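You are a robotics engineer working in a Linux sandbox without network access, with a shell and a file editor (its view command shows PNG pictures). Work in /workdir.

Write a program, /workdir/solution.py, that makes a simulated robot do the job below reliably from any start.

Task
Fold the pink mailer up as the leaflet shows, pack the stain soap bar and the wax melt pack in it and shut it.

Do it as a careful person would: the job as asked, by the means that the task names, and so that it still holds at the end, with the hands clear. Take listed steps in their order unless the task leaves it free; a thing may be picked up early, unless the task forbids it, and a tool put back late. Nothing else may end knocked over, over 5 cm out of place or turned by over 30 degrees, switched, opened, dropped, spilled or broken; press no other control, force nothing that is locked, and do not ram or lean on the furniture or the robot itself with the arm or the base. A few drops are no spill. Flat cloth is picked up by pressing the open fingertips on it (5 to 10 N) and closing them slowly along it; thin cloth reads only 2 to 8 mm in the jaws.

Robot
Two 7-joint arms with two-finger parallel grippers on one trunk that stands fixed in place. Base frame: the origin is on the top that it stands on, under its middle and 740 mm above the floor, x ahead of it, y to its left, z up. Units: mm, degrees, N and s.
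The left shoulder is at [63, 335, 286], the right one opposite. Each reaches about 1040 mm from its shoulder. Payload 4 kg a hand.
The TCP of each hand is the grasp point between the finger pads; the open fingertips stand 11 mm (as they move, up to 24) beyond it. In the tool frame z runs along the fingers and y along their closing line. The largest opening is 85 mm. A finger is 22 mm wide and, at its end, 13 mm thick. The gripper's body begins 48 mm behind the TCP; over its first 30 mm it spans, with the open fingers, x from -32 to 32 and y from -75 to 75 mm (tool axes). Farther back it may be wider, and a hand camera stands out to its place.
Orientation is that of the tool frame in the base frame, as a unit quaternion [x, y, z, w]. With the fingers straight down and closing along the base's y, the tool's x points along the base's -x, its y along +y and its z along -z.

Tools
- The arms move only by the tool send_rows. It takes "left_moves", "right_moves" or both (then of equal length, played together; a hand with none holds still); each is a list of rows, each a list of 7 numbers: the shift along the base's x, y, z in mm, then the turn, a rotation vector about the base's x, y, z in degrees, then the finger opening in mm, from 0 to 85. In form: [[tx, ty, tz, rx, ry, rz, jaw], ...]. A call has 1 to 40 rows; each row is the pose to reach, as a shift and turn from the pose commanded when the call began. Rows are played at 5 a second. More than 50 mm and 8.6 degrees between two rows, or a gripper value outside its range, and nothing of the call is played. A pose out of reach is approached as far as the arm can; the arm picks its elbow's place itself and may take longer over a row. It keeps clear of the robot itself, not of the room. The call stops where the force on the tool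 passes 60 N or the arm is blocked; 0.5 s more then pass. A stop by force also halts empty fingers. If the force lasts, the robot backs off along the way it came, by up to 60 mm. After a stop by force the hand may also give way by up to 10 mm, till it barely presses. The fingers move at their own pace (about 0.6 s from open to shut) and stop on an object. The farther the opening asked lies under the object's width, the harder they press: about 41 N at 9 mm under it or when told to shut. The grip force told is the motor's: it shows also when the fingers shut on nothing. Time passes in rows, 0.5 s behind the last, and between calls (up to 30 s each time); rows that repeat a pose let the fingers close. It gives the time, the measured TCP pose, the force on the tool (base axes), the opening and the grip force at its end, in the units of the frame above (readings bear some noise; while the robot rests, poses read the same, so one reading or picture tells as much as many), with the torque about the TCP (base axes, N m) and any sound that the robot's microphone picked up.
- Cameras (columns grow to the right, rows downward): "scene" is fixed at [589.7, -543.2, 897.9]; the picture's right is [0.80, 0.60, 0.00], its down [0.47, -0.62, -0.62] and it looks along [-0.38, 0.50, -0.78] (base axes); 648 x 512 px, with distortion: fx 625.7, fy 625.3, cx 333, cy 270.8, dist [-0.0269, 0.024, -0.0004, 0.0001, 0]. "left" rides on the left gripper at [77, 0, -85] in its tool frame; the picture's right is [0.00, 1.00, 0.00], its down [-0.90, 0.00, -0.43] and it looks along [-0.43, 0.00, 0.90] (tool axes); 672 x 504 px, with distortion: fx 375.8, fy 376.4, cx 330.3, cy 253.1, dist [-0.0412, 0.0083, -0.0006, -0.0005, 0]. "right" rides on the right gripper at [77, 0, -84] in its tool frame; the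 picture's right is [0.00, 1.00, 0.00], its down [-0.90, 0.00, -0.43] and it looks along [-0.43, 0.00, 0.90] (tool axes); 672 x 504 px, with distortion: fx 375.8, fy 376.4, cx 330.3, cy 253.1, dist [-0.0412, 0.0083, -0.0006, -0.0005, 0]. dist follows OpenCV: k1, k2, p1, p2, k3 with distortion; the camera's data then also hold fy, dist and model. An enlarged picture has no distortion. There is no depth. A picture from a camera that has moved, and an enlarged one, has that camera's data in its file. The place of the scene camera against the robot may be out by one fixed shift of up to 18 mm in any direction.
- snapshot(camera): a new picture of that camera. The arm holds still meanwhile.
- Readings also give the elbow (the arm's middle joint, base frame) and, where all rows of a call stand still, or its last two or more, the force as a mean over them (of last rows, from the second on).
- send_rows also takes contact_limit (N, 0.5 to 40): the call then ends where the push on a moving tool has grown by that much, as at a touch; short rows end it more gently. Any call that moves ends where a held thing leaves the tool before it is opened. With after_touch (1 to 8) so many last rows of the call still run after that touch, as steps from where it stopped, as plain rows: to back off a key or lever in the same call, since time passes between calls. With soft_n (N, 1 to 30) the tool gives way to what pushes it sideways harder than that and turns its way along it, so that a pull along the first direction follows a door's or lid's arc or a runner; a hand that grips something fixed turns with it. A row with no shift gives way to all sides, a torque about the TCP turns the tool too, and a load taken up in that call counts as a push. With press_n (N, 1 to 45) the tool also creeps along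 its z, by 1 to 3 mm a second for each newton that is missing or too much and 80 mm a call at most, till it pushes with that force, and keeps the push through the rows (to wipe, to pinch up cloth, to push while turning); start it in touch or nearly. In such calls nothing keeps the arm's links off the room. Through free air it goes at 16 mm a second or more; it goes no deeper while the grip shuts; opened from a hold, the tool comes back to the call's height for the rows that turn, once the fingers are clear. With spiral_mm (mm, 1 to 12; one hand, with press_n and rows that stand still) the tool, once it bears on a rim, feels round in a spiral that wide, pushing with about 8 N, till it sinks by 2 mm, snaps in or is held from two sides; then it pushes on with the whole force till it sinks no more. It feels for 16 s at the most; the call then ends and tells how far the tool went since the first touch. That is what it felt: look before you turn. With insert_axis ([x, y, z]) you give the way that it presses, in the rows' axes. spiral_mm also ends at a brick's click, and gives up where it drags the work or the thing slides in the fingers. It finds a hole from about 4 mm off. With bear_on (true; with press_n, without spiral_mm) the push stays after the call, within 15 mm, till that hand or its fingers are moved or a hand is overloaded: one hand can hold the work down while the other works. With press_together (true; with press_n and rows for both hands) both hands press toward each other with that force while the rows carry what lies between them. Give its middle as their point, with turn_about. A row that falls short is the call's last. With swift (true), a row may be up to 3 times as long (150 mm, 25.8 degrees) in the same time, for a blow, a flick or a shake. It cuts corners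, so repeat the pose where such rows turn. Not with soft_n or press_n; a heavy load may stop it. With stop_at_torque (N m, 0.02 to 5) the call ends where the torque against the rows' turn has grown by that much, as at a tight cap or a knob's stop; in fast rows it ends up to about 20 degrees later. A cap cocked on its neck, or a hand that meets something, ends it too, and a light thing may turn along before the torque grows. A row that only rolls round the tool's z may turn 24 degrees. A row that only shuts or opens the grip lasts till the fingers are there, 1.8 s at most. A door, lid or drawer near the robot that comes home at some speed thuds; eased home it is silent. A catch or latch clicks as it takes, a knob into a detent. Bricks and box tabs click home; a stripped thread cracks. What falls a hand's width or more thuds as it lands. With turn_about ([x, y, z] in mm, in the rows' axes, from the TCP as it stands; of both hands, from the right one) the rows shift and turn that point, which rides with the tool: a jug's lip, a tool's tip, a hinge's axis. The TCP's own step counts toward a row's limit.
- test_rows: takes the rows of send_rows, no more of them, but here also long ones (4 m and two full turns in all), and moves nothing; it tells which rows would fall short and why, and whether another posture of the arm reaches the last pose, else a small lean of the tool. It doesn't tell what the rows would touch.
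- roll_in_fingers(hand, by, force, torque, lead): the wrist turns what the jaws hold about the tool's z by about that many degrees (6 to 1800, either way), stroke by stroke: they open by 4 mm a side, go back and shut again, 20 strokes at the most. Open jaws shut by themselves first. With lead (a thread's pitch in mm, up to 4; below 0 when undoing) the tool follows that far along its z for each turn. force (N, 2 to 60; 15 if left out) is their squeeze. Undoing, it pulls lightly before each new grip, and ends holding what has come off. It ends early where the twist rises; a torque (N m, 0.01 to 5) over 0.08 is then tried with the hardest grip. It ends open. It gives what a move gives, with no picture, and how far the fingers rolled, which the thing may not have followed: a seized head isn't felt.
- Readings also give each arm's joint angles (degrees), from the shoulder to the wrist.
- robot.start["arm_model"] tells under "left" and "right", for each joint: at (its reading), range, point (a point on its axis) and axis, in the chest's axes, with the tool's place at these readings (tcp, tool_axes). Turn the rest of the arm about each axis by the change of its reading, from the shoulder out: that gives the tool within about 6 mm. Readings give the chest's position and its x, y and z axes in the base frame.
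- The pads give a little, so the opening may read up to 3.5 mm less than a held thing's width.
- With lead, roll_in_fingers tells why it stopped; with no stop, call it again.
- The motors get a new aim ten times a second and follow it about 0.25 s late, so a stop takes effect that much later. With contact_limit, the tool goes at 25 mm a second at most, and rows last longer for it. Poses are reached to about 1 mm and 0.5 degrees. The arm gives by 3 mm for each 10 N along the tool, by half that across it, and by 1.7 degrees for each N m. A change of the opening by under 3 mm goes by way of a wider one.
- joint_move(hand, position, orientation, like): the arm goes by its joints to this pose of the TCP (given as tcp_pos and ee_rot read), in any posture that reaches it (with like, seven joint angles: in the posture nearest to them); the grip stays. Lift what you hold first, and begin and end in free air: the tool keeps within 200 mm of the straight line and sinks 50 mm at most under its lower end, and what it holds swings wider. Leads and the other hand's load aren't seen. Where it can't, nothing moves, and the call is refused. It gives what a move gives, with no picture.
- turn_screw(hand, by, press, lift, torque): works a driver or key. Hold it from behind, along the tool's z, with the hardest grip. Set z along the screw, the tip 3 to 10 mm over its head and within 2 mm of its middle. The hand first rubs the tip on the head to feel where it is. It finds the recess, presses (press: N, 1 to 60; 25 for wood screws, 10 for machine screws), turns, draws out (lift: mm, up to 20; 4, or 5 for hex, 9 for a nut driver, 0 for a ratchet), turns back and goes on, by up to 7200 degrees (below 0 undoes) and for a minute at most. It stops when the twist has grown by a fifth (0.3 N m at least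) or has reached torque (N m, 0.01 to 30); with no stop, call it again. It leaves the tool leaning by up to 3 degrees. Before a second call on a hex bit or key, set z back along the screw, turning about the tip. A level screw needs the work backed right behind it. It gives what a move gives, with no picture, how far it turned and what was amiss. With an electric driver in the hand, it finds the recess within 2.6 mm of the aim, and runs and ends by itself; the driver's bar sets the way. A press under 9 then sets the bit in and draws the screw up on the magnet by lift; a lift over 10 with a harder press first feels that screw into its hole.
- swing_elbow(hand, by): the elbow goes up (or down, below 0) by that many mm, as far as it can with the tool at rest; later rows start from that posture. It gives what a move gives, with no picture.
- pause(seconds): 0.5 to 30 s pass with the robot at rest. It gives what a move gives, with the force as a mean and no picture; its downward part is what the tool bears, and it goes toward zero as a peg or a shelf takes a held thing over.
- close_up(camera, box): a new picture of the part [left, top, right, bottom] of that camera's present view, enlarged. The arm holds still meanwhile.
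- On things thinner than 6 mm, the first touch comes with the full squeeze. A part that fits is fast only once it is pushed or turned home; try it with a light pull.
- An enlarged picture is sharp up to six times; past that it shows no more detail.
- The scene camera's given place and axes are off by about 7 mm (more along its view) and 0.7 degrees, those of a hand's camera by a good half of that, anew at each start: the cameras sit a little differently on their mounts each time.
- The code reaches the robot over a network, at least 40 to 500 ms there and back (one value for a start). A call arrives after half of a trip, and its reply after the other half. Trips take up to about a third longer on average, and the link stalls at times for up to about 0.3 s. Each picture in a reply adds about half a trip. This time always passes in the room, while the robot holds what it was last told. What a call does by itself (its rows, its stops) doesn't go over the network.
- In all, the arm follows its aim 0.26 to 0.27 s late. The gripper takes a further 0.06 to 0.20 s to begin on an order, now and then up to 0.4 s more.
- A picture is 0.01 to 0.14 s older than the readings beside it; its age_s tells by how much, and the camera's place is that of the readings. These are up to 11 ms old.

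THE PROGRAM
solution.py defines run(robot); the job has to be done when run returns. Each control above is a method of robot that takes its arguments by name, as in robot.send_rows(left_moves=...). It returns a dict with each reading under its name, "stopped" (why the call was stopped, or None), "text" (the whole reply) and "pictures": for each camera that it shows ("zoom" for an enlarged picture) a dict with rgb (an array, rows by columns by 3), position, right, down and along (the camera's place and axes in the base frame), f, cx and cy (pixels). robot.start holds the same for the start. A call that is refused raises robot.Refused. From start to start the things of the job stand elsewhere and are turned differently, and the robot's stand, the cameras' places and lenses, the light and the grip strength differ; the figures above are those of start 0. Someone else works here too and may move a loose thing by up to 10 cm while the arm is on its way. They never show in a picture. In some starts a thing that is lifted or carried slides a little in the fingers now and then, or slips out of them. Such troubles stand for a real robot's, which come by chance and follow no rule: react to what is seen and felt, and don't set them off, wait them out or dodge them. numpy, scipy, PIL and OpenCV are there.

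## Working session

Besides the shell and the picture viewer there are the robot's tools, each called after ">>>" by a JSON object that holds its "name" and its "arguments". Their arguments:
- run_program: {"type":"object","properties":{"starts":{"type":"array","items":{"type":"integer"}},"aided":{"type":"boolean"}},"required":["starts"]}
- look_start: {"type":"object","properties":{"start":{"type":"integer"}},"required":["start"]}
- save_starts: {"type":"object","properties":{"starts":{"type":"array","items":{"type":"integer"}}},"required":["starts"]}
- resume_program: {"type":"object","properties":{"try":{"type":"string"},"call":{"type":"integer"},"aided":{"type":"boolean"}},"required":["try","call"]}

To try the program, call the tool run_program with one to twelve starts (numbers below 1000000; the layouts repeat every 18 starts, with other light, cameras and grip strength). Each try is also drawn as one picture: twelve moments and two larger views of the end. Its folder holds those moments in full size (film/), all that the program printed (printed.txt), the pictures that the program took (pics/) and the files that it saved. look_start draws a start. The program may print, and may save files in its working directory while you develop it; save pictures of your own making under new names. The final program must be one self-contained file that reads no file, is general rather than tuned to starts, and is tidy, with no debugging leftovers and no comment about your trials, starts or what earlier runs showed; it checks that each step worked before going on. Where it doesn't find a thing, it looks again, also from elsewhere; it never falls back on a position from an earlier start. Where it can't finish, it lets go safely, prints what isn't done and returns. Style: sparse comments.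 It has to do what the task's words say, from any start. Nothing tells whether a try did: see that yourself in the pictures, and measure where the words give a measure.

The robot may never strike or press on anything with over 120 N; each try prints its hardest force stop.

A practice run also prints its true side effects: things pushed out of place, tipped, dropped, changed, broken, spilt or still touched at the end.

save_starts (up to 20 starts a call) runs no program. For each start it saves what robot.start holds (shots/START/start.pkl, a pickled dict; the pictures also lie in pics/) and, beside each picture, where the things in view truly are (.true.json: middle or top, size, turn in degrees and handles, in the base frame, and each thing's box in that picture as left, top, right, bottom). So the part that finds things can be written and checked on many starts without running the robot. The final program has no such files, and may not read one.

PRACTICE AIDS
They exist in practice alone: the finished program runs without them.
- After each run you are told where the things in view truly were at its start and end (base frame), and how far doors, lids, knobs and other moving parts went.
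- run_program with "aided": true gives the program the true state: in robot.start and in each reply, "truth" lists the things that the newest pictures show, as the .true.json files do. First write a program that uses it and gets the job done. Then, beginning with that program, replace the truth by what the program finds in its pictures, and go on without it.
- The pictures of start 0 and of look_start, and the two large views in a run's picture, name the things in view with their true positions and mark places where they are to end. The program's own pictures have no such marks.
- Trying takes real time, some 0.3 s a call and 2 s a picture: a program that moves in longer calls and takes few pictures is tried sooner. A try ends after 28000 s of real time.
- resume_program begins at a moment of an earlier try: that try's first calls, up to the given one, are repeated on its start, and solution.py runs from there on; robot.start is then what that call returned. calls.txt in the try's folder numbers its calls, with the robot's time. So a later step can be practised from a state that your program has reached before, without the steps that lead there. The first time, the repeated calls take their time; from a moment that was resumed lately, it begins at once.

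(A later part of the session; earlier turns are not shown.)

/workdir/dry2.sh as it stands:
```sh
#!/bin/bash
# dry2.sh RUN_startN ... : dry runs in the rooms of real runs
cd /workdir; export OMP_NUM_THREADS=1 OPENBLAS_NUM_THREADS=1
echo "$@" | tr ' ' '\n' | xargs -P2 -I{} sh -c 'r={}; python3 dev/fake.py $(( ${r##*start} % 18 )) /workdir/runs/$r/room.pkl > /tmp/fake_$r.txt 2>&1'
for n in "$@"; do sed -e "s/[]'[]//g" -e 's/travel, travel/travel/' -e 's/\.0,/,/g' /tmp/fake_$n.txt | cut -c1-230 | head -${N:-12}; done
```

```bash
cd /workdir; cat src/d_fold.py; cat src/w_dbg.py
```

```text
# ---------------------------------------------------------------- folding

LID_HINGE = np.array([0, 60, 63.5])
FLAP_HINGE = LID_HINGE + 115 * UP
LOOKOUT = tip(190, -25, 120, -90, (8, -10))
STRIP_HOLD = tip(182, 0, 3, -90, (8, -6))
FLOOR_HOLD = tip(45, -2, 3, -90, (12, -8))
INNER_HOLD = tip(40, 5, 3, -90, (2, -22))
BACK_HOLD = tip(55, 95, 3, 100, (12, 22))
BACK_CLEAR = tip(110, 120, 40, 100, (12, 22))
WALL_HOLD = tip(95, 0, 68, -90, (6, -25))
SEAT_HOLD = tip(91, 0, 68, -90, (6, -25))
CORNER_HOLD = tip(95, -35, 68, -90, (8, -30))


class Hand:
    """One hand at the mailer. Its poses are in the mailer's frame, with u counted toward the hand's own side."""

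    def __init__(self, name, planner):
        self.name, self.side, self.planner, self.arms, self.mailer = name, SIGN[name], planner, planner.arms, planner.mailer
        self.other, self.hold, self.strain = None, None, np.zeros(3)

    def world(self, pose):
        return reachable(self.name, self.mailer.frame.place(pose, self.side))

    @property
    def aim(self):
        return self.mailer.frame.seen_from(self.arms.aim[self.name], self.side)

    @property
    def pose(self):
        return self.mailer.frame.seen_from(self.arms.pose(self.name), self.side)

    @property
    def force(self):
        return self.arms.force(self.name) @ self.mailer.frame.axes * [self.side, 1, 1]

    def move(self, *poses, **options):
        trouble = self.arms.go({self.name: [self.world(p) for p in poses]}, **options)
        require(not trouble, f"the {self.name} hand was stopped ({trouble})")

    def travel(self, pose, height, **options):
        self.planner.travel(self.name, self.world(pose), height, **options)

    def grip(self, jaw):
        self.move(opened(self.aim, jaw), rest=1)

    def pinches(self):
        return 1.5 < self.pose[2] < 7

    def carries(self):
        return 43 < self.pose[2] < 57

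    def bear(self, pose, force, height=100, pull=(0, 0)):
        """Comes down on the card at this pose and keeps pressing, and pulling along it by that many newtons."""
        press = dict(rest=2, press_n=force, bear_on=True, insert_axis=[0, 0, -1])
        if self.hold is pose:
            return
        if self.hold:
            self.lift()
        self.travel(raised(pose, 12), height)
        self.hold = pose
        self.move(raised(pose, -force / 4), step=7, rest=1)
        require(self.force[2] > 5, f"the {self.name} hand missed what it was to hold down")
        self.move(self.aim, **press)
        missing = np.array(pull) + self.force[:2]
        if norm(missing) > 3:
            p, R, jaw = self.aim
            self.strain = np.array([*np.clip(0.75 * missing, -8, 8), 0])
            self.move((p + self.strain, R, jaw), step=3, **press)

    def lift(self, by=30):
        """Ends a hold and takes the hand's aim from where it then rests."""
        p, R, jaw = self.aim
        slack, self.strain, self.hold = (p - self.strain, R, jaw), np.zeros(3), None
        self.move(slack, raised(slack, 12), raised(slack, 14 + by), step=20, rest=1)
        self.arms.aim[self.name] = opened(self.arms.pose(self.name), jaw)


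def table_poses(rows):
    return [tip(u, v, z, heading, lean) for u, v, z, heading, *lean in rows]


def lift_edge(hand, at, length, height, pushes):
    """Lifts a flat flap by pushing on its edge. at(d, z) puts the finger's face d out from its crease."""
    def arc(*steps):
        return [at((length - overlap * share) * cos(a), (length - overlap * share) * sin(a)) for a, share in steps]

    outward = at(1, 0)[0] - at(0, 0)[0]
    for wanted in pushes:
        hand.travel(raised(at(length + 9, 0), 14), height)
        hand.move(at(length + 9, -3), at(length - 6, -3), step=6, rest=2)
        give, push = (hand.pose[0] - hand.aim[0]) @ outward, hand.force @ outward
        require(push > 2.5 and give < 14, "the finger did not meet the edge of the card")
        length += give - 6
        overlap = np.clip(wanted * give / push, 4, 17)
        hand.move(at(length - 0.7 * overlap, -3), *arc((0, 0.7), (3, 0.75), (8, 0.88), (14, 1), (22, 1)), step=6, rest=1)
        if hand.force @ outward > 2.5:
            break
        height = 30
    else:
        raise Failed("the finger slid off the edge of the card")
    hand.move(*arc((32, 0.95), (44, 0.8), (56, 0.55)), step=14)
    hand.move(at(length - 10, length), at(length + 6, length))


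def push_over(hand, at, length, past):
    """Gets under a lifted flap and bends it past upright."""
    hand.travel(at(length + 6, 2), length)
    stroke = ((length - 8, 2), (length - 14, 10), (38, 24), (28, 34), (18, 31), (4, 28), (-past, 26))
    hand.move(*[at(d, z) for d, z in stroke], step=10, rest=1)
    hand.move(at(47, 40), at(47, 90))


def pinch_wall(hand, at, height, alone=False):
    """Shuts the fingers on a half raised wall so that it comes upright. at(d, z, jaw) puts them d out from its crease."""
    hand.travel(at(14, 12, 70), height, alone=alone)
    hand.move(*[at(jaw / 5, 6 + jaw / 12, jaw) for jaw in (58, 46, 34, 22, 12, 6, 0)], rest=2)
    require(hand.pinches(), "a raised wall was not caught")


def front_edge(u, heading):
    return lambda d, z: tip(u, -59 - d, z, heading, shift=(0, 11))


def front_pinch(heading, above=4):
    return lambda d, z, jaw: tip(30, -59 - d, z + above, heading, jaw=jaw)


def tilted(grip, a):
    """The grip on the front wall when the floor is swung up by this angle about the back crease."""
    r = np.interp(a, [80, 93], [118, 113])
    pose = swung(grip, np.array([0, -59, 1.5]), [-np.interp(a, [95, 150], [0, 32]), 0, 0])
    return pose[0] + [0, 118 - r * cos(a), r * sin(a)], *pose[1:]


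def tilt_floor(hand):
    """Creases the back wall: the other hand pins it while the floor is swung up by the pinched front wall."""
    def card(a):
        centres, radii = hand.mailer.balls(hand.mailer.per_panel({"front": 90, "back": a}, 0 * hand.mailer.state))
        return hand.mailer.frame.world(swung((centres, np.eye(3), 0), np.array([0, 59, 1.5]), [-a, 0, 0])[0]), radii

    grip = hand.aim
    hand.other.bear(BACK_HOLD, 22, 60)
    hand.move(*[tilted(grip, a) for a in (*range(8, 81, 8), 87, 93)])
    hand.other.lift(8)
    hand.other.move(BACK_CLEAR)
    swept = joined(*[joined(card(a), arm_balls(hand.name, hand.world(tilted(grip, a)))) for a in range(0, 141, 20)])
    hand.planner.make_way(hand.other.name, swept, card(93), 60)
    hand.move(*[tilted(grip, a) for a in (*range(100, 141, 5), 133, 126, 118, 110, 102, 94, 86, *range(78, 0, -8), 0)])


def overbend_back(hand):
    """Pushes the standing lid forward and the back wall far over, so that it rests upright."""
    def at(u, v, z, lean=0):
        return tip(u, v, z, -90, (0, lean))

    angle = min(hand.mailer["back"], 90)
    edge = 59 + 234 * cos(angle), 234 * sin(angle)
    hand.travel(at(65, edge[0] + 30, edge[1] + 25), 270)
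    hand.move(at(65, edge[0] + 30, edge[1] - 22))
    hand.move(*[at(a, 70 + 234 * cos(b), 234 * sin(b) - 28) for a, b in np.linspace((65, angle), (40, 92), 5)],
              at(20, -15, 180, 18), at(20, -15, 110, 20), step=15)
    hand.move(at(20, 12, 45, 20), step=15)
    hand.move(at(20, 16, 31, 20), step=8, rest=1)
    hand.move(at(20, 12, 45, 20), at(20, -15, 110, 20), at(20, 0, 180, 18), at(20, 70, 200, 10), at(40, 100, 225), at(40, 100, 260))


def overbend_front(hand):
    at = front_edge(-20, -90)
    hand.travel(at(60, 20), 280)
    hand.move(at(48, 22), at(29, 38), at(3, 46), *[at(50 * cos(a), 3 + 50 * sin(a)) for a in (105, 120, 135, 150, 160)], step=12, rest=1)
    hand.move(*[at(50 * cos(a), 3 + 50 * sin(a)) for a in (135, 110, 85)], at(16, 90))


def fold_ears(hand):
    hand.travel(tip(180, 20, 90, 0, (24, -16)), 90)
    hand.move(*table_poses([(178, 60, 50, 0, 31, -23), (168, 95, 16, 0, 35, -24), (148, 92, 16, 0, 35, -24)]))
    hand.move(*table_poses([(148, 52, 15, -15, 30, -22), (130, 33, 15, -65, 27, -22), (109, 20, 15, -90, 24, -21),
                            (89, 17, 14, -90, 10, -21), (76, 20, 13, -90, 2, -22)]), step=12, rest=1)
    hand.move(tip(66, -8, 14, -90, (2, -16)), step=7)
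    hand.move(*table_poses([(66, -12, 85, -90, 2, -16), (146, -116, 85, -90, 12, -6), (144, -112, 14, -90, 14, -10)]))
    hand.move(*table_poses([(143, -88, 14, -90, 17, -19), (140, -60, 14, -90, 20, -24), (130, -36, 14, -90, 25, -17), (110, -20, 14, -95, 24, -10),
                            (90, -17, 13, -115, 14, -4), (75, -22, 13, -130, 5, 4)]), step=12, rest=1)
    hand.move(tip(68, 6, 14, -110, (4, -12)), step=7)
    hand.move(*table_poses([(68, -8, 85, -90, 4, -16), (150, -30, 90, -90, 10, -10)]))


def flatten_ears(hand):
    """Presses both ears against their walls, so that they rest square."""
    sweep = ((146, 25), (108, 25), (85, 22), (68, 26), (56, 35), (52, 44.5))
    hand.travel(tip(146, 25, 32, -90, (8, -24)), 100)
    for way, lean in ((1, -24), (-1, 0)):
        path = [tip(u, way * v, 32, -90, (8, lean)) for u, v in sweep]
        hand.move(*path, step=10, rest=1)
        hand.move(*path[-2::-1], step=16)
    hand.move(tip(170, -20, 90))


def clamp_walls(hand):
    """Presses on both ears and draws them together, which holds the front and the back wall upright."""
    def at(z, jaw, v=0):
        return tip(105, v, z, 0, (10, 0), jaw)

    hand.travel(at(95, 85, -20), 95)
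    hand.move(at(84, 85))
    hand.move(at(72, 85), *[at(z, jaw) for z, jaw in zip(np.linspace(69, 53, 9), range(80, 35, -5))], step=5, rest=1)


def side_arc(radius, rise, angles, lean=0, jaw=0):
    return [tip(98 + radius * cos(a), 0, rise + radius * sin(a), lean=(lean, 0), jaw=jaw) for a in angles]


def crease_side(hand):
    """Breaks the three creases of a side one by one; it ends half raised in the fingers."""
    def at(d, z):
        return tip(168 + d, 0, z, 180, (0, -3), shift=(-11, 0))

    if hand.mailer[hand.name + " inner"] < 12:
        lift_edge(hand, at, 60, 100, (13, 16))
    push_over(hand, at, 60, 6)
    pinch_wall(hand, lambda d, z, jaw: tip(168 + d, 0, z, jaw=jaw), 80)
    hand.move(*side_arc(70, 6, (10, 20, 30, 45, 60, 75, 90)), *side_arc(74, 2, [72], 18), step=10)
    hand.grip(10)
    hand.move(*side_arc(60.5, 2, [72], 18, 10), step=5)
    hand.grip(0)
    hand.move(*side_arc(61, 2, [60], 10), *side_arc(62, 2, (45, 30, 20, 10, 4)), step=8)
    hand.move(tip(159.5, 0, 6, lean=(-14, 0)), tip(157.5, 0, 6, lean=(-28, 0)), step=3, rest=2)
    hand.move(tip(161, 0, 6, lean=(-14, 0)), tip(162, 0, 7), step=5)
    require(hand.pinches(), "a side slid out of the fingers")
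    hand.move(*side_arc(64, 2, (12, 20, 35, 48, 56)), step=8)


def free_side(hand):
    hand.move(*side_arc(66, 3, (68, 80, 90)), step=8)
    hand.move(tip(98, 0, 70, jaw=25), rest=1)
    hand.move(tip(104, 0, 100, jaw=35), tip(110, 0, 145, jaw=35), tip(215, 0, 135, -90, (20, -5), 55))


def roll_side(hand):
    """Rolls a creased side over the ears between the open fingers and draws its tabs into their slots."""
    def outer_finger(u, z, jaw, lean=0):
        return tip(u, 0, z, -90, (lean, -lean / 4), jaw, (jaw / 2, 0))

    hand.move(outer_finger(240, 120, 55, 20), outer_finger(235, 44, 55, 35))
    hand.move(*[outer_finger(u, z, 55, 35) for u, z in ((170, 42), (137, 42), (124, 49), (111, 54), (101, 55))], step=12)
    hand.move(*[outer_finger(100.5, *row) for row in ((55, 50, 20), (55, 48, 10), (52, 46), (42, 42), (30, 37), (20, 35), (17, 33))], step=6)
    hand.move(tip(88, 0, 17, jaw=24), tip(91, 0, 17, jaw=12), tip(94, 0, 17), step=2, rest=3)
    for z in (7, 2):
        if "click" not in hand.arms.heard and hand.force[2] < 34:
            hand.move(tip(94, 0, z), step=3, rest=2)
    hand.move(tip(94, 0, 8, jaw=26), rest=1)
    hand.move(tip(94, 0, 85, jaw=26))


def wing_grip(wing, jaw=0, back=0):
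    pose = tip(122, 60, 141 + back, 0, (15, 0))
    return opened(swung(swung(pose, np.array([87.5, 60, 0]), [0, 0, -wing]), LID_HINGE, [4, 0, 0]), jaw)


def fold_wing(hand):
    hand.travel(wing_grip(0, 50, 35), 200)
    hand.move(wing_grip(0, 50))
    hand.grip(0)
    require(hand.pinches(), "a wing of the lid was not caught")
    hand.move(*map(wing_grip, range(8, 105, 8)), rest=1)
    hand.move(*map(wing_grip, range(96, 63, -8)))
    hand.grip(24)
    hand.move(wing_grip(64, 24, 45))


def flap_grip(lid, flap, jaw=0, back=0):
    pose = tip(45, 60, 208 + back, 0, (15, 0))
    return opened(swung(swung(pose, FLAP_HINGE, [flap, 0, 0]), LID_HINGE, [lid, 0, 0]), jaw)


def fold_flap(hand):
    hand.travel(flap_grip(4, 0, 70, 45), 250)
    hand.move(flap_grip(4, 0, 70))
    hand.grip(0)
    require(hand.pinches(), "the tuck flap was not caught")
    hand.move(*[flap_grip(4 - 29 * t, 95 * t) for t in np.linspace(0, 1, 10)[1:]], rest=1)
    hand.move(*[flap_grip(-25 + 52 * t, 95 - 48 * t) for t in np.linspace(0, 1, 7)[1:]], rest=1)
    hand.grip(30)
    hand.move(flap_grip(22, 44, 30, 45))
    hand.travel(tip(190, 0, 200, -125, (30, -8)), 200)


def corner_hold(lid, u, along, back=0):
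    """Open fingers across the crease between lid and wing."""
    return swung(tip(u, 56 + back, 63.5 + along, -125, (40, 0), 50), LID_HINGE, [lid, 0, 0])


def ridge_hold(lid, flap, back=0):
    """Open fingers across the crease between lid and tuck flap."""
    half, reach = 90 - flap / 2, 42 - (flap - 56) * 0.177
    jaw, depth = 2 * (reach * sin(half) + 1.5 * cos(half)), reach * cos(half) - 1.5 * sin(half) + 1
    pose = tip(12 + back * 0.4, 60, 179.5 - depth + back, 0, (22, 0), jaw)
    return swung(swung(pose, FLAP_HINGE, [-half, 0, 0]), LID_HINGE, [lid, 0, 0])


def together(hands, poses, **options):
    trouble = hands[0].arms.go({hand.name: [hand.world(p) for p in poses] for hand in hands}, **options)
    require(not trouble, f"the hands were stopped ({trouble})")


def tuck_wings(hands):
    """Both hands press the wings in and tip the lid till the wings are between the side walls."""
    for hand in hands:
        hand.travel(corner_hold(12, 170, 90, 15), 140)
    together(hands, [corner_hold(12, 115, 86, 16)])
    together(hands, [corner_hold(11, 92, 86, 8), corner_hold(11, 72, 85, 2)]
             + [corner_hold(lid, 71, 87 - lid / 10) for lid in (16, 22, 28, 34, 39, 44, 49, 54)] + [corner_hold(54, 86, 80)], step=8)


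def tuck_flap(hand):
    """This hand curls the flap in behind the front wall; the other backs the box up and then presses the lid down."""
    def on_lid(v, z):
        return tip(58, v, z, 90, (10, 5))

    def behind(u, v, z):
        return tip(u, v, z, 90, (0, 8), 85)

    other = hand.other
    hand.move(corner_hold(54, 100, 82, 22), corner_hold(54, 140, 86, 50))
    hand.travel(ridge_hold(50, 56, 35), 200)
    hand.move(ridge_hold(50, 56), step=8)
    other.move(corner_hold(54, 100, 82, 22), corner_hold(54, 160, 86, 60))
    other.travel(behind(40, 85, 110), 150)
    other.move(behind(22, 85, 46), behind(20, 73, 44))
    for angles in ((62, 70, 78, 86), (94, 102, 110, 118)):
        hand.move(*[ridge_hold(50, flap) for flap in angles], rest=2)
    hand.move(*[ridge_hold(lid, 118) for lid in (52, 55, 58, 61, 64, 66)], rest=1)
    other.move(behind(22, 80, 105), on_lid(50, 112), on_lid(10, 112), rest=1)
    other.move(on_lid(10, 90), step=6)
    hand.move(opened(ridge_hold(66, 118, 10), 45), opened(ridge_hold(66, 118, 55), 45))
    other.move(on_lid(6, 75), on_lid(5, 60), step=4, rest=2)
    other.lift(60)


def in_slot(side, z, lean, jaw=0):
    """Fingers that hold a pack over one half of the floor, the knuckles leaning clear of the side wall."""
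    return opened(tip(31 * side, 2, z, -90, (-7 * side, -lean), 50), jaw)


# The stages of each step: whether its leading hand works, the poses that stretch that arm most, and where the other hand is meanwhile.
EAR_POSES = table_poses([(180, 20, 90, 0, 24, -16), (168, 95, 16, 0, 35, -24), (148, 52, 15, -15, 30, -22), (130, 33, 15, -65, 27, -22),
                         (144, -112, 14, -90, 14, -10), (143, -88, 14, -90, 17, -19), (140, -60, 14, -90, 20, -24), (75, -22, 13, -130, 5, 4)])
CREASE_POSES = table_poses([(248, 0, 0, 180, 0, -3), (173, 0, 26, 180, 0, -3), (158, 0, 6, -90, -28, 0), (161, 0, 6, -90, 0, 0)])
ROLL_POSES = table_poses([(215, 0, 135, -90, 20, -5), (212, 0, 60, -90, 35, -9), (140, 0, 60, -90, 35, -9), (77, 0, 70, -90, 35, -9), (94, 0, 7, -90, 0, 0)])
WING_POSES = [LOOKOUT, in_slot(1, 14, 18), wing_grip(0, 50, 35), wing_grip(0), wing_grip(104)]
CORNER_POSES = [LOOKOUT, corner_hold(12, 170, 90, 15), corner_hold(11, 72, 85), corner_hold(54, 71, 80), corner_hold(54, 160, 86, 60)]
STAGES = {
    "back": [(True, [tilted(front_pinch(180)(0, 6, 0), a) for a in (0, 48, 93)], BACK_HOLD),
             (True, [tilted(front_pinch(180)(0, 6, 0), a) for a in (93, 116, 140)], tip(260, 120, 150, 100)), (False, [BACK_CLEAR], tip(30, 53, 126, 180))],
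    "walls": [(True, table_poses([(20, 16, 31, -90, 0, 20), (65, 223, 170, -90, 0, 0), (65, 223, 246, -90, 0, 0), (20, -15, 180, -90, 0, 18),
                                  (-20, -130, 20, -90, 0, 0)]), STRIP_HOLD)],
    "ears": [(leading, [*EAR_POSES, LOOKOUT], STRIP_HOLD) for leading in (True, False)],
    "sides": [(True, CREASE_POSES, FLOOR_HOLD), (True, ROLL_POSES, tip(105, 0, 55, 0, (10, 0))),
              (False, CREASE_POSES, INNER_HOLD), (False, [*ROLL_POSES, tip(52, 45, 32, -90, (8, -24))], WALL_HOLD)],
    "wings": [(leading, WING_POSES, CORNER_HOLD) for leading in (True, False)],
    "flap": [(True, [flap_grip(4, 0, 70, 45), flap_grip(4, 0), flap_grip(-25, 95), flap_grip(27, 47), flap_grip(22, 44, 30, 45)], CORNER_HOLD)],
    "corners": [(leading, CORNER_POSES, corner_hold(30, 71, 84)) for leading in (True, False)],
    "tuck": [(True, [ridge_hold(50, 56, 35), ridge_hold(50, 118)], tip(20, 73, 44, 90, (0, 8), 85)),
             (True, [ridge_hold(66, 118), ridge_hold(66, 118, 55)], tip(58, 10, 90, 90, (10, 5))),
             (False, [tip(40, 85, 126, 90, (0, 8), 85)], ridge_hold(50, 56))]}

# The places that the mailer is brought to: the steps done there, its shapes there, and the points that must be over the table.
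TRAY = {"front": 86, "back": 86, "ear": 90, "outer": 90, "top": 92, "inner": 88}
STATIONS = {"tilt": (["back"], [{"front": 90, "back": a} for a in (0, 10, 20, 35, 55)], [(60, 20), (-60, 20)]),
            "walls": (["walls"], [{"front": 90, "back": 55}, {"front": 55, "back": 90}], [(200, -10), (-200, -10)]),
            "ears": (["ears"], [{"front": 75, "back": 72}], [(200, -10), (-200, -10)]),
            "sides": (["sides"], [{"front": 75, "back": 72}], [(230, -10), (-230, -10)]),
            "bend": (["wings", "flap"], [TRAY], [(95, -35), (-95, -35)]),
            "shut": (["corners", "tuck"], [TRAY], [(95, -35), (-95, -35)])}
import pickle
from PIL import Image


SHORT = {"front wall": "F", "back wall": "B", "left front ear": "lfe", "right front ear": "rfe", "left back ear": "lbe", "right back ear": "rbe",
         "left outer wall": "lo", "right outer wall": "ro", "left wall top": "lt", "right wall top": "rt", "left inner wall": "li", "right inner wall": "ri",
         "left lid wing": "lw", "right lid wing": "rw", "lid": "L", "tuck flap": "T"}


class Dbg(Arms):
    def __init__(s, robot):
        s.log = open("log.txt", "w"); s.calls = RESUME["call"] if RESUME else 0; s.truth = robot.start.get("truth"); s.scene = robot.start["pictures"].get("scene") if "pictures" in robot.start else None
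        s.last = {}; s.F = None
        super().__init__(robot)
    def say(s, *a):
        print(*a, file=s.log); s.log.flush()
    def call(s, name, **kw):
        r = super().call(name, **kw)
        if name != "test_rows": s.calls += 1
        if name == "joint_move": s.say(f"   elbow {kw['hand'][0]} t{r['clock']:.0f}", [round(a) for a in r[kw['hand'] + '_joint angles']], r["stopped"] or "")
        if "truth" in r: s.truth = r["truth"]
        s.reply = r
        for l in r.get('text','').split('\n'):
            if re.search('heard', l) and 'clock' in r.get('text', ''): s.say('   SOUND', s.calls, l)
        return r
    def go(s, paths, **kw):
        t = super().go(paths, **kw); r = s.state
        F = s.frame() if s.truth else Frame(0, 0, 0)
        for h, p in paths.items():
            pos, R, _ = s.pose(h); tp = F.local(pos + R[:, 2] * tip_depth(s.pose(h)[2]))
            s.say(f"#{s.calls} t{r['clock']:.0f} {h[0]} tip{tp.round().astype(int).tolist()} e{((pos - p[-1][0]) @ F.axes).round(1).tolist()} F{(s.force(h) @ F.axes).round(1).tolist()} w{r[h+'_grip_width']} q{[round(a) for a in r[h+'_joint angles']]}".replace(", ", ","), s.changes())
        extra = [l[:170] for l in r["text"].split("\n") if not l.startswith(("left_", "right_", "clock", "chest", "stops so far", "heard")) and "joints allow" not in l and l.strip()]
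        if extra: s.say("   ", extra)
        return t
    def angles(s):
        return {SHORT.get(t["name"][12:], t["name"][12:]): t["now"] for t in s.truth or [] if "now" in t}
    def changes(s):
        a = s.angles(); c = {k: v for k, v in a.items() if abs(v - s.last.get(k, 0)) > 1.5}; s.last.update(c)
        return " ".join(f"{k}={v:.0f}" for k, v in c.items())
    def thing(s, name):
        return next((t for t in s.truth if t["name"] == name), None)
    def frame(s):
        t = {x["name"].replace("pink mailer ", ""): x for x in s.truth}
        if "pink mailer" not in t: return s.F or Frame(0, 0, 0)
        known = {"front wall": (0, -59), "back wall": (0, 59), "left outer wall": (-98, 0), "right outer wall": (98, 0)}
        c, yaw = np.array([*t["pink mailer"]["centre"][:2], 0.0]), t["pink mailer"]["yaw"]
        ax = [bearing(t[n]["axis"]) + d for n, d in (("back wall", 0), ("front wall", 180), ("left outer wall", -90), ("right outer wall", 90)) if n in t]
        if ax: yaw = yaw + 0.5 * np.mean(wrap(np.array(ax) - yaw))
        cs = [c] + [np.array([*t[n]["pivot"][:2], 0]) - rotz(yaw) @ np.array([*k, 0]) for n, k in known.items() if n in t]
        s.F = Frame(*np.mean(cs, 0)[:2], yaw)
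        return s.F


import time, traceback, os
Arms, _Job = Dbg, Job
ABBR = lambda k: "".join(w[0] for w in k.split()).replace("f", "T") if k == "flap" else {"front": "F", "back": "B", "lid": "L"}.get(k) or {"l": "r", "r": "l"}[k[0]] + "".join(w[0] for w in k.split()[1:])


def _overlay(E, things, P):
    im = P.rgb.copy()
    for thing in things:
        px = P.project(thing.outline(thing.state, P.position), E.mount(P))[0]
        for q in np.clip(px, -999, 9999): cv2.circle(im, tuple(np.int32(q)), 0, (255, 255, 255))
        e = E.edges(thing, P, 3)
        if e:
            for k, n, o in zip(e[0], e[1], e[3]): cv2.circle(im, tuple(np.int32(px[k] * 8)), 12, (0, 255, 0) if np.isfinite(o) else (0, 0, 255), -1, shift=3)
    return cv2.resize(im, (560, 420), interpolation=cv2.INTER_AREA)


class Job(_Job):
    def __init__(s, robot):
        super().__init__(robot); s.say = s.arms.say; s.count = 0; s.leaders = []; s.depth = 0; refine = s.eyes.refine; route = s.planner.route
        def logged(thing, pictures, doubt, calibrate=False):
            q, left = refine(thing, pictures, doubt, calibrate); g = s.arms; e = ""
            if g.truth and g.thing(thing.name):
                t = g.thing(thing.name); F = g.frame() if thing is s.mailer else Frame(*t["centre"][:2], t["yaw"])
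                e = f"err{F.local(thing.frame.origin)[:2].round(1).tolist()} {wrap(2 * (thing.state[2] - F.yaw)) / 2:.1f} tilt{t.get('tilt')}"
            tr = g.angles() if g.truth else {}
            folds = " ".join(f"{ABBR(k)}={thing[k]:.0f}" + (f"/{tr[ABBR(k)]:.0f}" if ABBR(k) in tr else "") for k in list(thing.index)[1:] if doubt[thing.index[k]] > 5) if thing is s.mailer else ""
            s.say(f"  == #{g.calls} {thing.colour} {thing.state[:3].round().astype(int).tolist()} q{q:.2f} s{left[:2].max():.1f} {e} {folds}".replace(", ", ","))
            cv2.imwrite(f"fit_{g.calls:03d}_{thing.colour}.jpg", np.hstack([_overlay(s.eyes, [thing], P) for P in pictures[-3:]])[..., ::-1])
            if q < 0.75 and not calibrate: pickle.dump((thing.state, doubt, s.eyes.mounts, [{k: v for k, v in vars(P).items() if k != "fields"} for P in pictures[-3:]]), open(f"bad_{g.calls:03d}.pkl", "wb"))
            return q, left
        def routed(hand, goal, height, avoid, load=None):
            t = time.process_time(); path, free = route(hand, goal, height, avoid, load); t = time.process_time() - t
            sp = s.planner.spare(hand, stacked(path[:-1]), avoid)
            if t > 0.2 or sp.min() < 0 or not free: s.say(f"   route {hand[0]} {free} spare {sp[0]:.0f} {sp.min():.0f} {sp[-1]:.0f} rows {len(path)} top {max(p[0][2] for p in path):.0f} cpu {t:.1f}")
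            return path, free
        s.eyes.refine, s.planner.route = logged, routed
    def keep(s):
        d = {k: getattr(s, k) for k in ("stations", "swept")}
        d.update(states=[t.state for t in (s.mailer, *s.goods)], mounts=s.eyes.mounts, carrier=s.carrier and (s.carrier[0].name, s.carrier[1]), creased=[h.name for h in s.creased], packed=len(s.packed),
                 holds=[(next((k for k, v in globals().items() if v is h.hold and k.endswith("_HOLD")), None), h.strain) for h in s.hands], aim=s.arms.aim)
        d.update(count=s.count, leaders=s.leaders, call=s.arms.calls)
        pickle.dump(d, open(f"state_{s.arms.calls:03d}.pkl", "wb"))
    def survey(s):
        if not RESUME: return super().survey()
        d = RESUME; s.planner.room = Room.__new__(Room); s.planner.room.edge, s.planner.room.field = np.float32(d["edge"]), np.float32(d["field"])
        for t, st in zip((s.mailer, *s.goods), d["states"]): t.state = st
        named = dict(zip(HANDS, s.hands)); s.stations, s.swept, s.eyes.mounts, s.arms.aim = d["stations"], d["swept"], d["mounts"], d["aim"]
        s.carrier, s.creased = d["carrier"] and (named[d["carrier"][0]], d["carrier"][1]), {named[h] for h in d["creased"]}
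        for h, (hold, strain) in zip(s.hands, d["holds"]): h.hold, h.strain = hold and globals()[hold], strain
    def skipping(s):
        s.count += 1
        return RESUME and s.count < RESUME["count"]
    def leader(s, step, place=None):
        if s.depth or place is not None: return super().leader(step, place)
        h = s.hands[RESUME["leaders"][len(s.leaders)]] if RESUME and len(s.leaders) < len(RESUME["leaders"]) else super().leader(step)
        s.leaders = s.leaders + [s.hands.index(h)]; return h
    def plan(s):
        if RESUME: return
        r = s.planner.room; pickle.dump((r.edge, np.float16(r.field), [t.state for t in (s.mailer, *s.goods)], s.arms.aim), open("room.pkl", "wb"))
        t = time.process_time(); super().plan()
        s.say("PLAN cpu", round(t), round(time.process_time() - t), {k: (v.round().tolist(), round(float(s.station_cost(k)([v])[0]))) for k, v in s.stations.items()})
    def let_go(s):
        s.say("LETGO", s.arms.calls, traceback.format_exc().strip().split("Failed: ")[-1][:100], re.findall(r", in (\w+)", traceback.format_exc())[2:]); super().let_go()
    def fold(s, step, folds, slack, *args):
        def logged(*a):
            s.say("######", step.__name__, [getattr(h, 'name', h) for h in a], s.arms.calls); s.keep(); step(*a)
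        if not s.skipping(): s.depth = 1; super().fold(logged, folds, slack, *args); s.depth = 0; s.ended(step)
    def handle(s, step, good):
        def logged(g):
            s.say("######", step.__name__, g.name, s.arms.calls); s.keep(); step(g)
        if not s.skipping(): s.depth = 1; super().handle(logged, good); s.depth = 0; s.ended(step)
    def ended(s, step):
        if step.__name__ == STOP: raise KeyboardInterrupt


def run(robot):
    job, part = Job(robot), None
    try:
        for part in job.steps():
            pass
        print("DONE", job.arms.calls, round(job.arms.state["clock"]), "cpu", round(time.process_time())); job.say("DONE")
    except (Failed, robot.Refused) as trouble:
        job.say("FAILED", trouble); job.let_go(); print(f"Not done from {part} on: {trouble}.")
    except KeyboardInterrupt:
        job.say("STOPPED")
    except Exception:
        open("crash.txt", "w").write(traceback.format_exc()); job.say("CRASH", traceback.format_exc()[-200:], re.findall(r", in (\w+)", traceback.format_exc())); print("CRASH")


STOP = RESUME = None
```

```bash
cd /workdir; sed -n 238,268p src/e_job.py; time ./dry2.sh 086_start48 086_start37 086_start43 086_start18; ls runs | tail -30 | tr '\n' ' '
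```

```text
    def take(self, hand, heading):
        """Pinches the front wall with this hand."""
        if self.carrier != (hand, heading):
            self.release()
            self.end_holds(90)
            pinch_wall(hand, front_pinch(heading, 22 if self.packed else 4), 100, alone=True)
            self.carrier, self.unpinched = (hand, heading), self.mailer["front"]
            self.look({"front": 90})

    def release(self):
        if self.carrier:
            hand, self.carrier = self.carrier[0], None
            hand.grip(85)
            hand.move(raised(hand.aim, 90))
            self.look({"front": self.unpinched})

    def end_holds(self, height):
        for hand in self.hands:
            if hand.hold:
                hand.lift(height)

    def bring(self, station):
        """Carries the mailer to this station by its front wall, unless it is nearly there."""
        cost = self.station_cost(station)([self.mailer.state[:3], self.stations[station]])
        if cost[0] < cost[1] + 150 and apart(self.mailer.state[:3], self.stations[station]) < (20 if self.carrier else 60):
            return
        shape = {panel: self.mailer[panel] for panel in list(self.mailer.index)[1:]}
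        hand, heading, path = self.plan_carry(self.mailer.state[:3], station, shape, self.loose_goods())
        self.take(hand, heading)
        path += (self.mailer.state[:3] - path[0]) * np.linspace(1, 0, len(path))[:, None]
==== layout 12
PLAN cpu 2 100 {walls: (299, 0, 92, 0), ears: (299, 0, 92, 0), sides: (299, 0, 92, 0), tilt: (304, -203, 60, 7), bend: (272, 3, 90, 17), shut: (273, 2, 90, 104)}
  28 l d 340..538 q7 175 room 65 bear, travel
DONE 273 527 cpu 129
==== layout 1
  carry tilt right 0 272, 914, 409, 409
PLAN cpu 2 101 {walls: (305, 204, 79, 0), ears: (285, 221, 74, 1), sides: (292, 209, 79, 51), tilt: (318, 166, 108, 89), bend: (285, 91, 91, 21), shut: (285, 91, 91, 9)}
  park purple  13. 215. 231.  37. 484.  94.
  carry tilt right 0 272, 914, 409, 409
  310 l d 247..256 q7 178 room 68 shut, tuck_flap
  311 l d 247..285 q7 178 room 68 shut, tuck_flap, lift
DONE 314 594 cpu 138
==== layout 7
PLAN cpu 1 136 {walls: (317, -233, 94, 0), ears: (306, -259, 94, 0), sides: (305, -246, 103, 0), tilt: (318, -220, 56, 1), bend: (264, -207, 97, 1), shut: (318, -295, 81, 1)}
  park green  143. -221.  202.  542. -303.   55.
  78 l d 633..730 q7 78 room 68 overbend_front, travel
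DONE 318 633 cpu 196
==== layout 0
PLAN cpu 1 69 {walls: (300, 0, 90, 0), ears: (300, 0, 90, 0), sides: (300, 0, 90, 0), tilt: (374, 109, 99, 6), bend: (284, 12, 91, 14), shut: (284, 12, 91, 8)}
  park green  92. 198. 188. -12. 181. 127.
DONE 266 505 cpu 97
081_start8 082_start15 082_start3 082_start4 082_start8 083_start3 084_start0 084_start1 084_start11 084_start12 084_start17 084_start3 085_start0 085_start1 085_start10 085_start12 085_start3 085_start5 085_start6 085_start7 085_start9 086_start18 086_start23 086_start28 086_start31 086_start34 086_start37 086_start39 086_start43 086_start48 
real	5m34.319s
user	9m15.913s
sys	0m4.923s
```

```bash
cd /workdir; cat src/c_plan.py
```

```text
# ---------------------------------------------------------------- planning

CELL, CORNER, CELLS = 12, np.array([-400, -1000, 0]), (125, 167, 70)
NOTHING = np.zeros((0, 3)), np.zeros(0)


def squeeze(spare, wanted=20):
    """A cost that begins where less than wanted is to spare."""
    return np.maximum(wanted - spare, 0) ** 2


def wound(hand, path):
    """The cost of a path on which the wrist would roll past its stop."""
    return 5000 * (np.abs(np.diff(posture(hand, path)[..., 6])) > 290).sum(-1)


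def counted(points):
    cells = np.int32(np.round((points - CORNER) / CELL))
    cells = cells[((cells >= 0) & (cells < CELLS)).all(1)]
    return np.bincount(np.ravel_multi_index(cells.T, CELLS), minlength=np.prod(CELLS)).reshape(CELLS)


def depth_in(mask):
    return np.float32(CELL * np.where(mask, ndimage.distance_transform_edt(mask) - 0.5, 0.5 - ndimage.distance_transform_edt(~mask)))


def hull(mask):
    return cv2.fillConvexPoly(np.zeros(mask.shape, np.uint8), cv2.convexHull(np.int32(np.argwhere(mask)[:, ::-1])), 1) > 0


@cache
def stand_field():
    x, y, z = [np.float32(low + CELL * np.arange(n)) for low, n in zip(CORNER, CELLS)]
    field = np.full(CELLS, np.float32(1e3))
    for a, b, c, radius in np.float32(np.c_[STAND]):
        field = np.minimum(field, np.sqrt((x[:, None, None] - a) ** 2 + (y[:, None] - b) ** 2 + (z - c) ** 2) - radius)
    # Flat card slides under the robot's feet.
    return np.where(z < 20, np.maximum(field, 14), field)


class Room:
    """Distances from the table's edge and from all that stands fixed. What was not seen to be free counts as taken."""

    def __init__(self, clouds, visited, loose=NOTHING):
        """clouds: the stereo points, each lot with its camera's place; visited: where the arms were; loose: the things of the job."""
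        def cover(points, margin=0):
            mask = counted(points * [1, 1, 0])[..., 0] > 0
            return ndimage.distance_transform_edt(~mask) * CELL <= margin if mask.any() else mask

        points = np.concatenate([cloud for cloud, _ in clouds])
        floor = np.concatenate([(eye + (p - eye) * (eye[2] / (eye[2] - p[:, 2:])))[np.abs(p[:, 2] + 740) < 70] for p, eye in clouds])
        table = ndimage.binary_opening(cover(points[np.abs(points[:, 2]) < 12]) & ~cover(loose[0], 15), iterations=2)
        pieces = ndimage.label(ndimage.binary_dilation(table, iterations=4) | cover(loose[0], 15))[0]
        table = table & (pieces == np.bincount(pieces[table], minlength=1).argmax()) | cover(np.zeros((1, 3)), 45)
        self.edge = depth_in(hull(table))
        free = hull(table | ndimage.binary_opening(cover(floor, 12), iterations=2) | cover(loose[0], 40) | cover(visited[0], 90))

        solid = (counted(points[points[:, 2] > 30]) >= 3) & ~cover(loose[0], 30)[..., None]
        pieces = ndimage.label(solid, np.ones((3, 3, 3)))[0]
        solid &= np.bincount(pieces.ravel())[pieces] >= 6
        solid = np.maximum.accumulate(solid[..., ::-1], -1)[..., ::-1]
        self.field = np.minimum(depth_in(free[..., None] & ~solid) - 5, stand_field())

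    def clearance(self, body):
        cells = np.moveaxis((body[0] - CORNER) / CELL, -1, 0)
        return (ndimage.map_coordinates(self.field, cells, order=1, mode="nearest") - body[1]).min(-1)

    def support(self, points):
        """How far these points lie within the table's edge."""
        return ndimage.map_coordinates(self.edge, columns((points - CORNER) / CELL)[:2], order=1, mode="nearest")[..., 0]


def paced(poses_at, length):
    """The shares of a way that cut it into even rows."""
    t = np.linspace(0, 1, 41)
    p, R, _ = poses_at(t)
    effort = np.r_[0, np.cumsum(np.maximum(norm(np.diff(p, axis=0)) / length, norm(turn_of(R[1:] @ inverse(R[:-1]))) * 5.4 / length) + 1e-6)]
    return np.interp(np.linspace(0, effort[-1], int(effort[-1]) + 2), effort, t)


class Planner:
    """Finds places for the hands and the mailer, and ways between them, that keep clear of everything."""

    def __init__(self, arms, things):
        self.arms, self.things, self.mailer, self.room = arms, things, things[0], None

    def clearance(self, hand, pose, avoid):
        centres, radii = arm_balls(hand, reachable(hand, pose))
        body = centres[..., :-3, :], radii[:-3]
        return np.minimum(self.room.clearance(body), gap(body, avoid))

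    def spare(self, hand, pose, avoid=NOTHING):
        return np.minimum(leeway(hand, pose), self.clearance(hand, pose, avoid))

    def other_arm(self, hand, margin=8):
        centres, radii = self.arms.body(OTHER[hand])
        return centres, radii + margin

    def standing(self, *ignored):
        centres, radii = joined(NOTHING, *[thing.balls() for thing in self.things if thing not in ignored])
        return centres[centres[:, 2] > 8], radii[centres[:, 2] > 8]

    def route(self, hand, goal, height, avoid, load=None):
        """Up to this height or more, round the shoulder with the wrist rolling the way its range allows, and down; and whether that is free."""
        start, q = self.arms.aim[hand], self.arms.joints(hand)
        (a0, lean0), (a1, lean1) = heading_and_lean(start[1]), heading_and_lean(goal[1])
        w0, w1 = wrist(hand, start)[:2], wrist(hand, goal)[:2]
        expected = -SIGN[hand] * (q[6] + q[4] * cos(q[5]))
        roll0, roll1 = expected + wrap(a0 - bearing(w0) - expected), wrap(a1 - bearing(w1))

        def poses(detours, t):
            rise, out_bow, way_bow, out_wave, way_wave, lean_x, lean_y = columns(detours)
            bow, wave = sin(180 * t), sin(360 * t)
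            z = np.maximum(start[0][2], height + np.abs(rise)) * (1 - t) + np.maximum(goal[0][2], height + np.abs(rise)) * t
            lean = [a + (b - a) * t + more / 6 * bow for a, b, more in zip(lean0, lean1, (lean_x, lean_y))]
            along = HAND * orient(0, lean)[..., 2]
            nearest = np.sqrt(np.maximum(NEAREST ** 2 - (z - along[..., 2] - SHOULDER[hand][2]) ** 2, 0))
            out = np.maximum(norm(w0) * (1 - t) + norm(w1) * t + out_bow * bow + out_wave * wave, nearest)
            way = bearing(w0) * (1 - t) + bearing(w1) * t + (way_bow * bow + way_wave * wave) / 7
            p = (SHOULDER[hand] + along) * [1, 1, 0] + vec(out * cos(way), out * sin(way), z)
            return p, orient(way + roll0 + (roll1 - roll0) * t, lean), goal[2]

        def spare(detours, samples=20):
            """What is to spare along the way, and the same less a berth that widens with the distance from its ends."""
            path = poses(detours, np.linspace(0, 1, samples))
            reach, clear = leeway(hand, path), self.clearance(hand, path, avoid)
            if load:
                body = path[0][..., None, :] + held @ inverse(path[1]), np.full(3, 32.0)
                reach, clear = np.minimum(reach, self.room.support(path[0]) - 15), np.minimum(clear, gap(body, avoid))
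            berth = np.minimum(np.minimum(*[norm((path[0] - end[0])[..., :2]) for end in (start, goal)]) / 4, 18)
            return np.minimum(reach, clear), np.minimum(reach, clear - berth)

        def cost(detours):
            free, wide = spare(detours)
            return (squeeze(wide) + 10 * squeeze(free, 4)).mean(-1) + (detours ** 2).sum(-1) / 400

        lengthwise = start[1][:, 0] * [1, 1, 0] / norm(start[1][:2, 0]) @ start[1]
        held, detour = tip_depth(50) * UP + np.outer((-28, 0, 28), lengthwise), np.zeros(7)
        ends = spare(detour)[0][[0, -1]]
        wished, needed = np.minimum(np.linspace(*ends, 20) + 20 * sin(np.linspace(0, 180, 20)), 10) - 2, min(*ends, 0)
        for which, wanted, far in ((1, wished, 160), (0, needed, 280)):
            if (spare(detour)[which] < wanted).any():
                sides = np.array([-1, -0.45, 0, 0.45, 1]) * far
                detour = search(cost, [detour, *grid(sides[2:], sides, sides, *[[0]] * 4)], np.full(7, far / 4), 9, 40)[0]
        path = poses(detour, paced(lambda t: poses(detour, t), 44))
        top = unstacked(reachable(hand, path))
        return [opened(top[0], start[2]), *top[1:], goal], spare(detour, 70)[0].min() > needed - 9

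    def cleared_route(self, hand, goal, height, avoid, load, margin):
        """A route that the other hand has left. If that one is hemmed in, this one first draws back to its own side."""
        for hemmed_in in (False, True):
            if hemmed_in:
                self.make_way(hand, self.other_arm(hand), wanted=np.inf, outwards=[3])
            path, free = self.route(hand, goal, height, avoid, load)
            require(free, f"there was no free way for the {hand} hand")
            with suppress(Failed):
                self.make_way(OTHER[hand], thinned(arm_balls(hand, stacked(path))), wanted=16 + margin)
                return path
        raise Failed("the arms were in each other's way")

    def travel(self, hand, goal, height, load=None, avoid=None, alone=False):
        """alone: the other hand is idle and makes way. Where the robot finds its arms too close, a lower and wider way is tried."""
        avoid = self.standing(load) if avoid is None else avoid
        self.unflip(hand, avoid)
        for height, margin in ((height, 8), (min(height, 60), 25)):
            if alone:
                path = self.cleared_route(hand, goal, height, avoid, load, margin)
            else:
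                path, free = self.route(hand, goal, height, joined(avoid, self.other_arm(hand, margin)), load)
                free = free or self.spare(hand, stacked(path[:-1]), joined(avoid, self.other_arm(hand, 0))).min() > -3
                require(free, f"there was no free way for the {hand} hand")
            # The elbow drifts aside as the arm swings round, so it is set right every so often.
            ways = bearing(wrist(hand, stacked(path[:-1])))
            drift = (abs(self.arms.joints(hand)[2]) + np.abs(ways - ways[0]) / 2) // 24
            cuts = np.flatnonzero(np.diff(drift, prepend=0)) + 1
            for first, last in zip([0, *cuts], [*cuts, None]):
                if first:
                    self.raise_elbow(hand, avoid)
                trouble = self.arms.go({hand: path[first:last]}, step=46, carrying=bool(load))
                if trouble:
                    break
            if trouble != "out of reach":
                break
        require(not trouble, f"the {hand} hand did not get to its place ({trouble})")

    def raise_elbow(self, hand, avoid):
        """Takes the arm back to its upright posture, where the hand has room for the swerve that this makes."""
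        now, upright = self.arms.joints(hand), posture(hand, self.arms.aim[hand])
        if abs(now[2]) > 12:
            swerve = pose_at(hand, np.linspace(now, upright, 9), self.arms.aim[hand][2])
            if swerve[0][:, 2].min() > 60 and self.spare(hand, swerve, joined(avoid, self.other_arm(hand))).min() > 6:
                self.arms.take_posture(hand, upright)

    def unflip(self, hand, avoid):
        """A wrist that has come to bend backward is turned round, with the hand in line with the forearm."""
        (p, R, jaw), q = self.arms.aim[hand], self.arms.joints(hand)
        if q[5] < 0 and abs(q[4]) > 90:
            above, way = p + max(150 - p[2], 0) * UP, bearing(wrist(hand, (p, R)))
            poses = np.tile(above, (14, 1)), orient(heading_and_lean(R)[0], np.outer((-cos(way), -sin(way)), range(0, 70, 5))), jaw
            costs = posture(hand, poses)[:, 5] ** 2 + 5 * squeeze(self.spare(hand, poses, joined(avoid, self.other_arm(hand))), 12)
            pose = unstacked(poses)[costs.argmin()]
            require(not self.arms.go({hand: [(above, R, jaw), pose]}), f"the {hand} wrist could not be turned round")
            self.arms.take_posture(hand, posture(hand, pose))

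    def free_pose(self, hand, wish, avoid):
        """An upright pose in free air that keeps wish(x, y, z, heading, roll) low, and its cost."""
        def parts(points):
            way, out, z, roll = np.transpose(points)
            return SHOULDER[hand][0] + out * cos(way), SHOULDER[hand][1] + out * sin(way), z, way + roll, roll

        def cost(points):
            pose = tip(*parts(points)[:4])
            return (3 * squeeze(self.spare(hand, pose, avoid), 35) + 20 * squeeze(posture(hand, pose)[:, 1], 12)
                    + 3 * squeeze(points[:, 2], 150) + wish(*parts(points)))

        starts = grid(range(-120, 121, 20), range(290, 660, 60), (160, 240, 320), (-105, 0, 105))
        best, least = search(cost, starts, (10, 30, 30, 30))
        return tip(*parts(best)[:4]), least

    def make_way(self, hand, body, avoid=None, height=150, wanted=24, outwards=(0.3, 1, 3)):
        """Takes this hand away if it is near this body."""
        def wish(x, y, z, heading, roll):
            return norm(vec(x, y, z) - p) + np.abs(wrap(heading - bearing(R[:, 0]))) - outward * SIGN[hand] * y

        if gap(self.arms.body(hand), body) < wanted:
            (p, R, _), avoid, other = self.arms.aim[hand], self.standing() if avoid is None else avoid, self.other_arm(hand)
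            if self.spare(hand, (np.r_[p[:2], max(p[2], height)], R, 0), other) < 0:
                height = 60
            for outward in outwards:
                goal = self.free_pose(hand, wish, joined(body, self.standing(), other))[0]
                if self.route(hand, goal, height, joined(avoid, other))[1]:
                    break
            self.travel(hand, goal, height, avoid=avoid)

    def crowding(self, places, card, rests, avoid=NOTHING):
        """The cost of card in this shape at these places; rests are its points that must be over the table."""
        frames = Frame(*columns(places))
        body = frames.world(card[0]), card[1] - 5
        return (squeeze(np.minimum(self.room.clearance(body), gap(body, avoid)))
                + squeeze(self.room.support(frames.world(vec(*np.transpose(rests), 0))).min(-1), 35))

    def strain(self, places, hand, poses, hold):
        """The cost of this hand's going through these poses while the other is at hold, with the mailer at these places."""
        frames = Frame(*columns(places))
        poses = {hand: frames.place(stacked(poses), SIGN[hand]), OTHER[hand]: frames.place(hold, -SIGN[hand])}
        arms = [(centres[..., 8:-2:2, :], radii[8:-2:2]) for centres, radii in (arm_balls(h, poses[h]) for h in HANDS)]
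        return (sum(squeeze(self.spare(h, poses[h])) for h in HANDS) + squeeze(between(*arms))).max(-1) + wound(hand, poses[hand])

    def slide(self, hand, grip, start, goal, card, avoid):
        """A way for the mailer from place to place in this grip, given in its frame, and its cost."""
        def places(detours, t):
            way = np.r_[goal[:2] - start[:2], wrap(goal[2] - start[2])] + detours[..., None, :1] * [0, 0, 360]
            bends = detours[..., None, 1:4] * sin(180 * t)[:, None] + detours[..., None, 4:] * sin(360 * t)[:, None]
            return start + way * t[:, None] + bends * [1, 1, 0.3]

        def poses(path):
            return Frame(*columns(path)[..., 0]).place(grip, SIGN[hand])

        def cost(detours):
            path = places(detours, np.linspace(0, 1, 18))
            costs = self.crowding(path, card, [(0, 65)], avoid) + squeeze(self.spare(hand, poses(path)))
            return costs.mean(-1) + costs.max(-1) / 2 + wound(hand, poses(path)) + norm(np.diff(path, axis=-2) * [1, 1, 3]).sum(-1) / 8

        rounds = {0, -np.sign(wrap(goal[2] - start[2])) * (abs(wrap(goal[2] - start[2])) > 90)}
        detour, least = search(cost, grid(rounds, *[(-130, 0, 130)] * 3, *[[0]] * 3), [0] + [50] * 6, 10, 24)
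        return places(detour, paced(lambda t: poses(places(detour, t)), 24)), least
```

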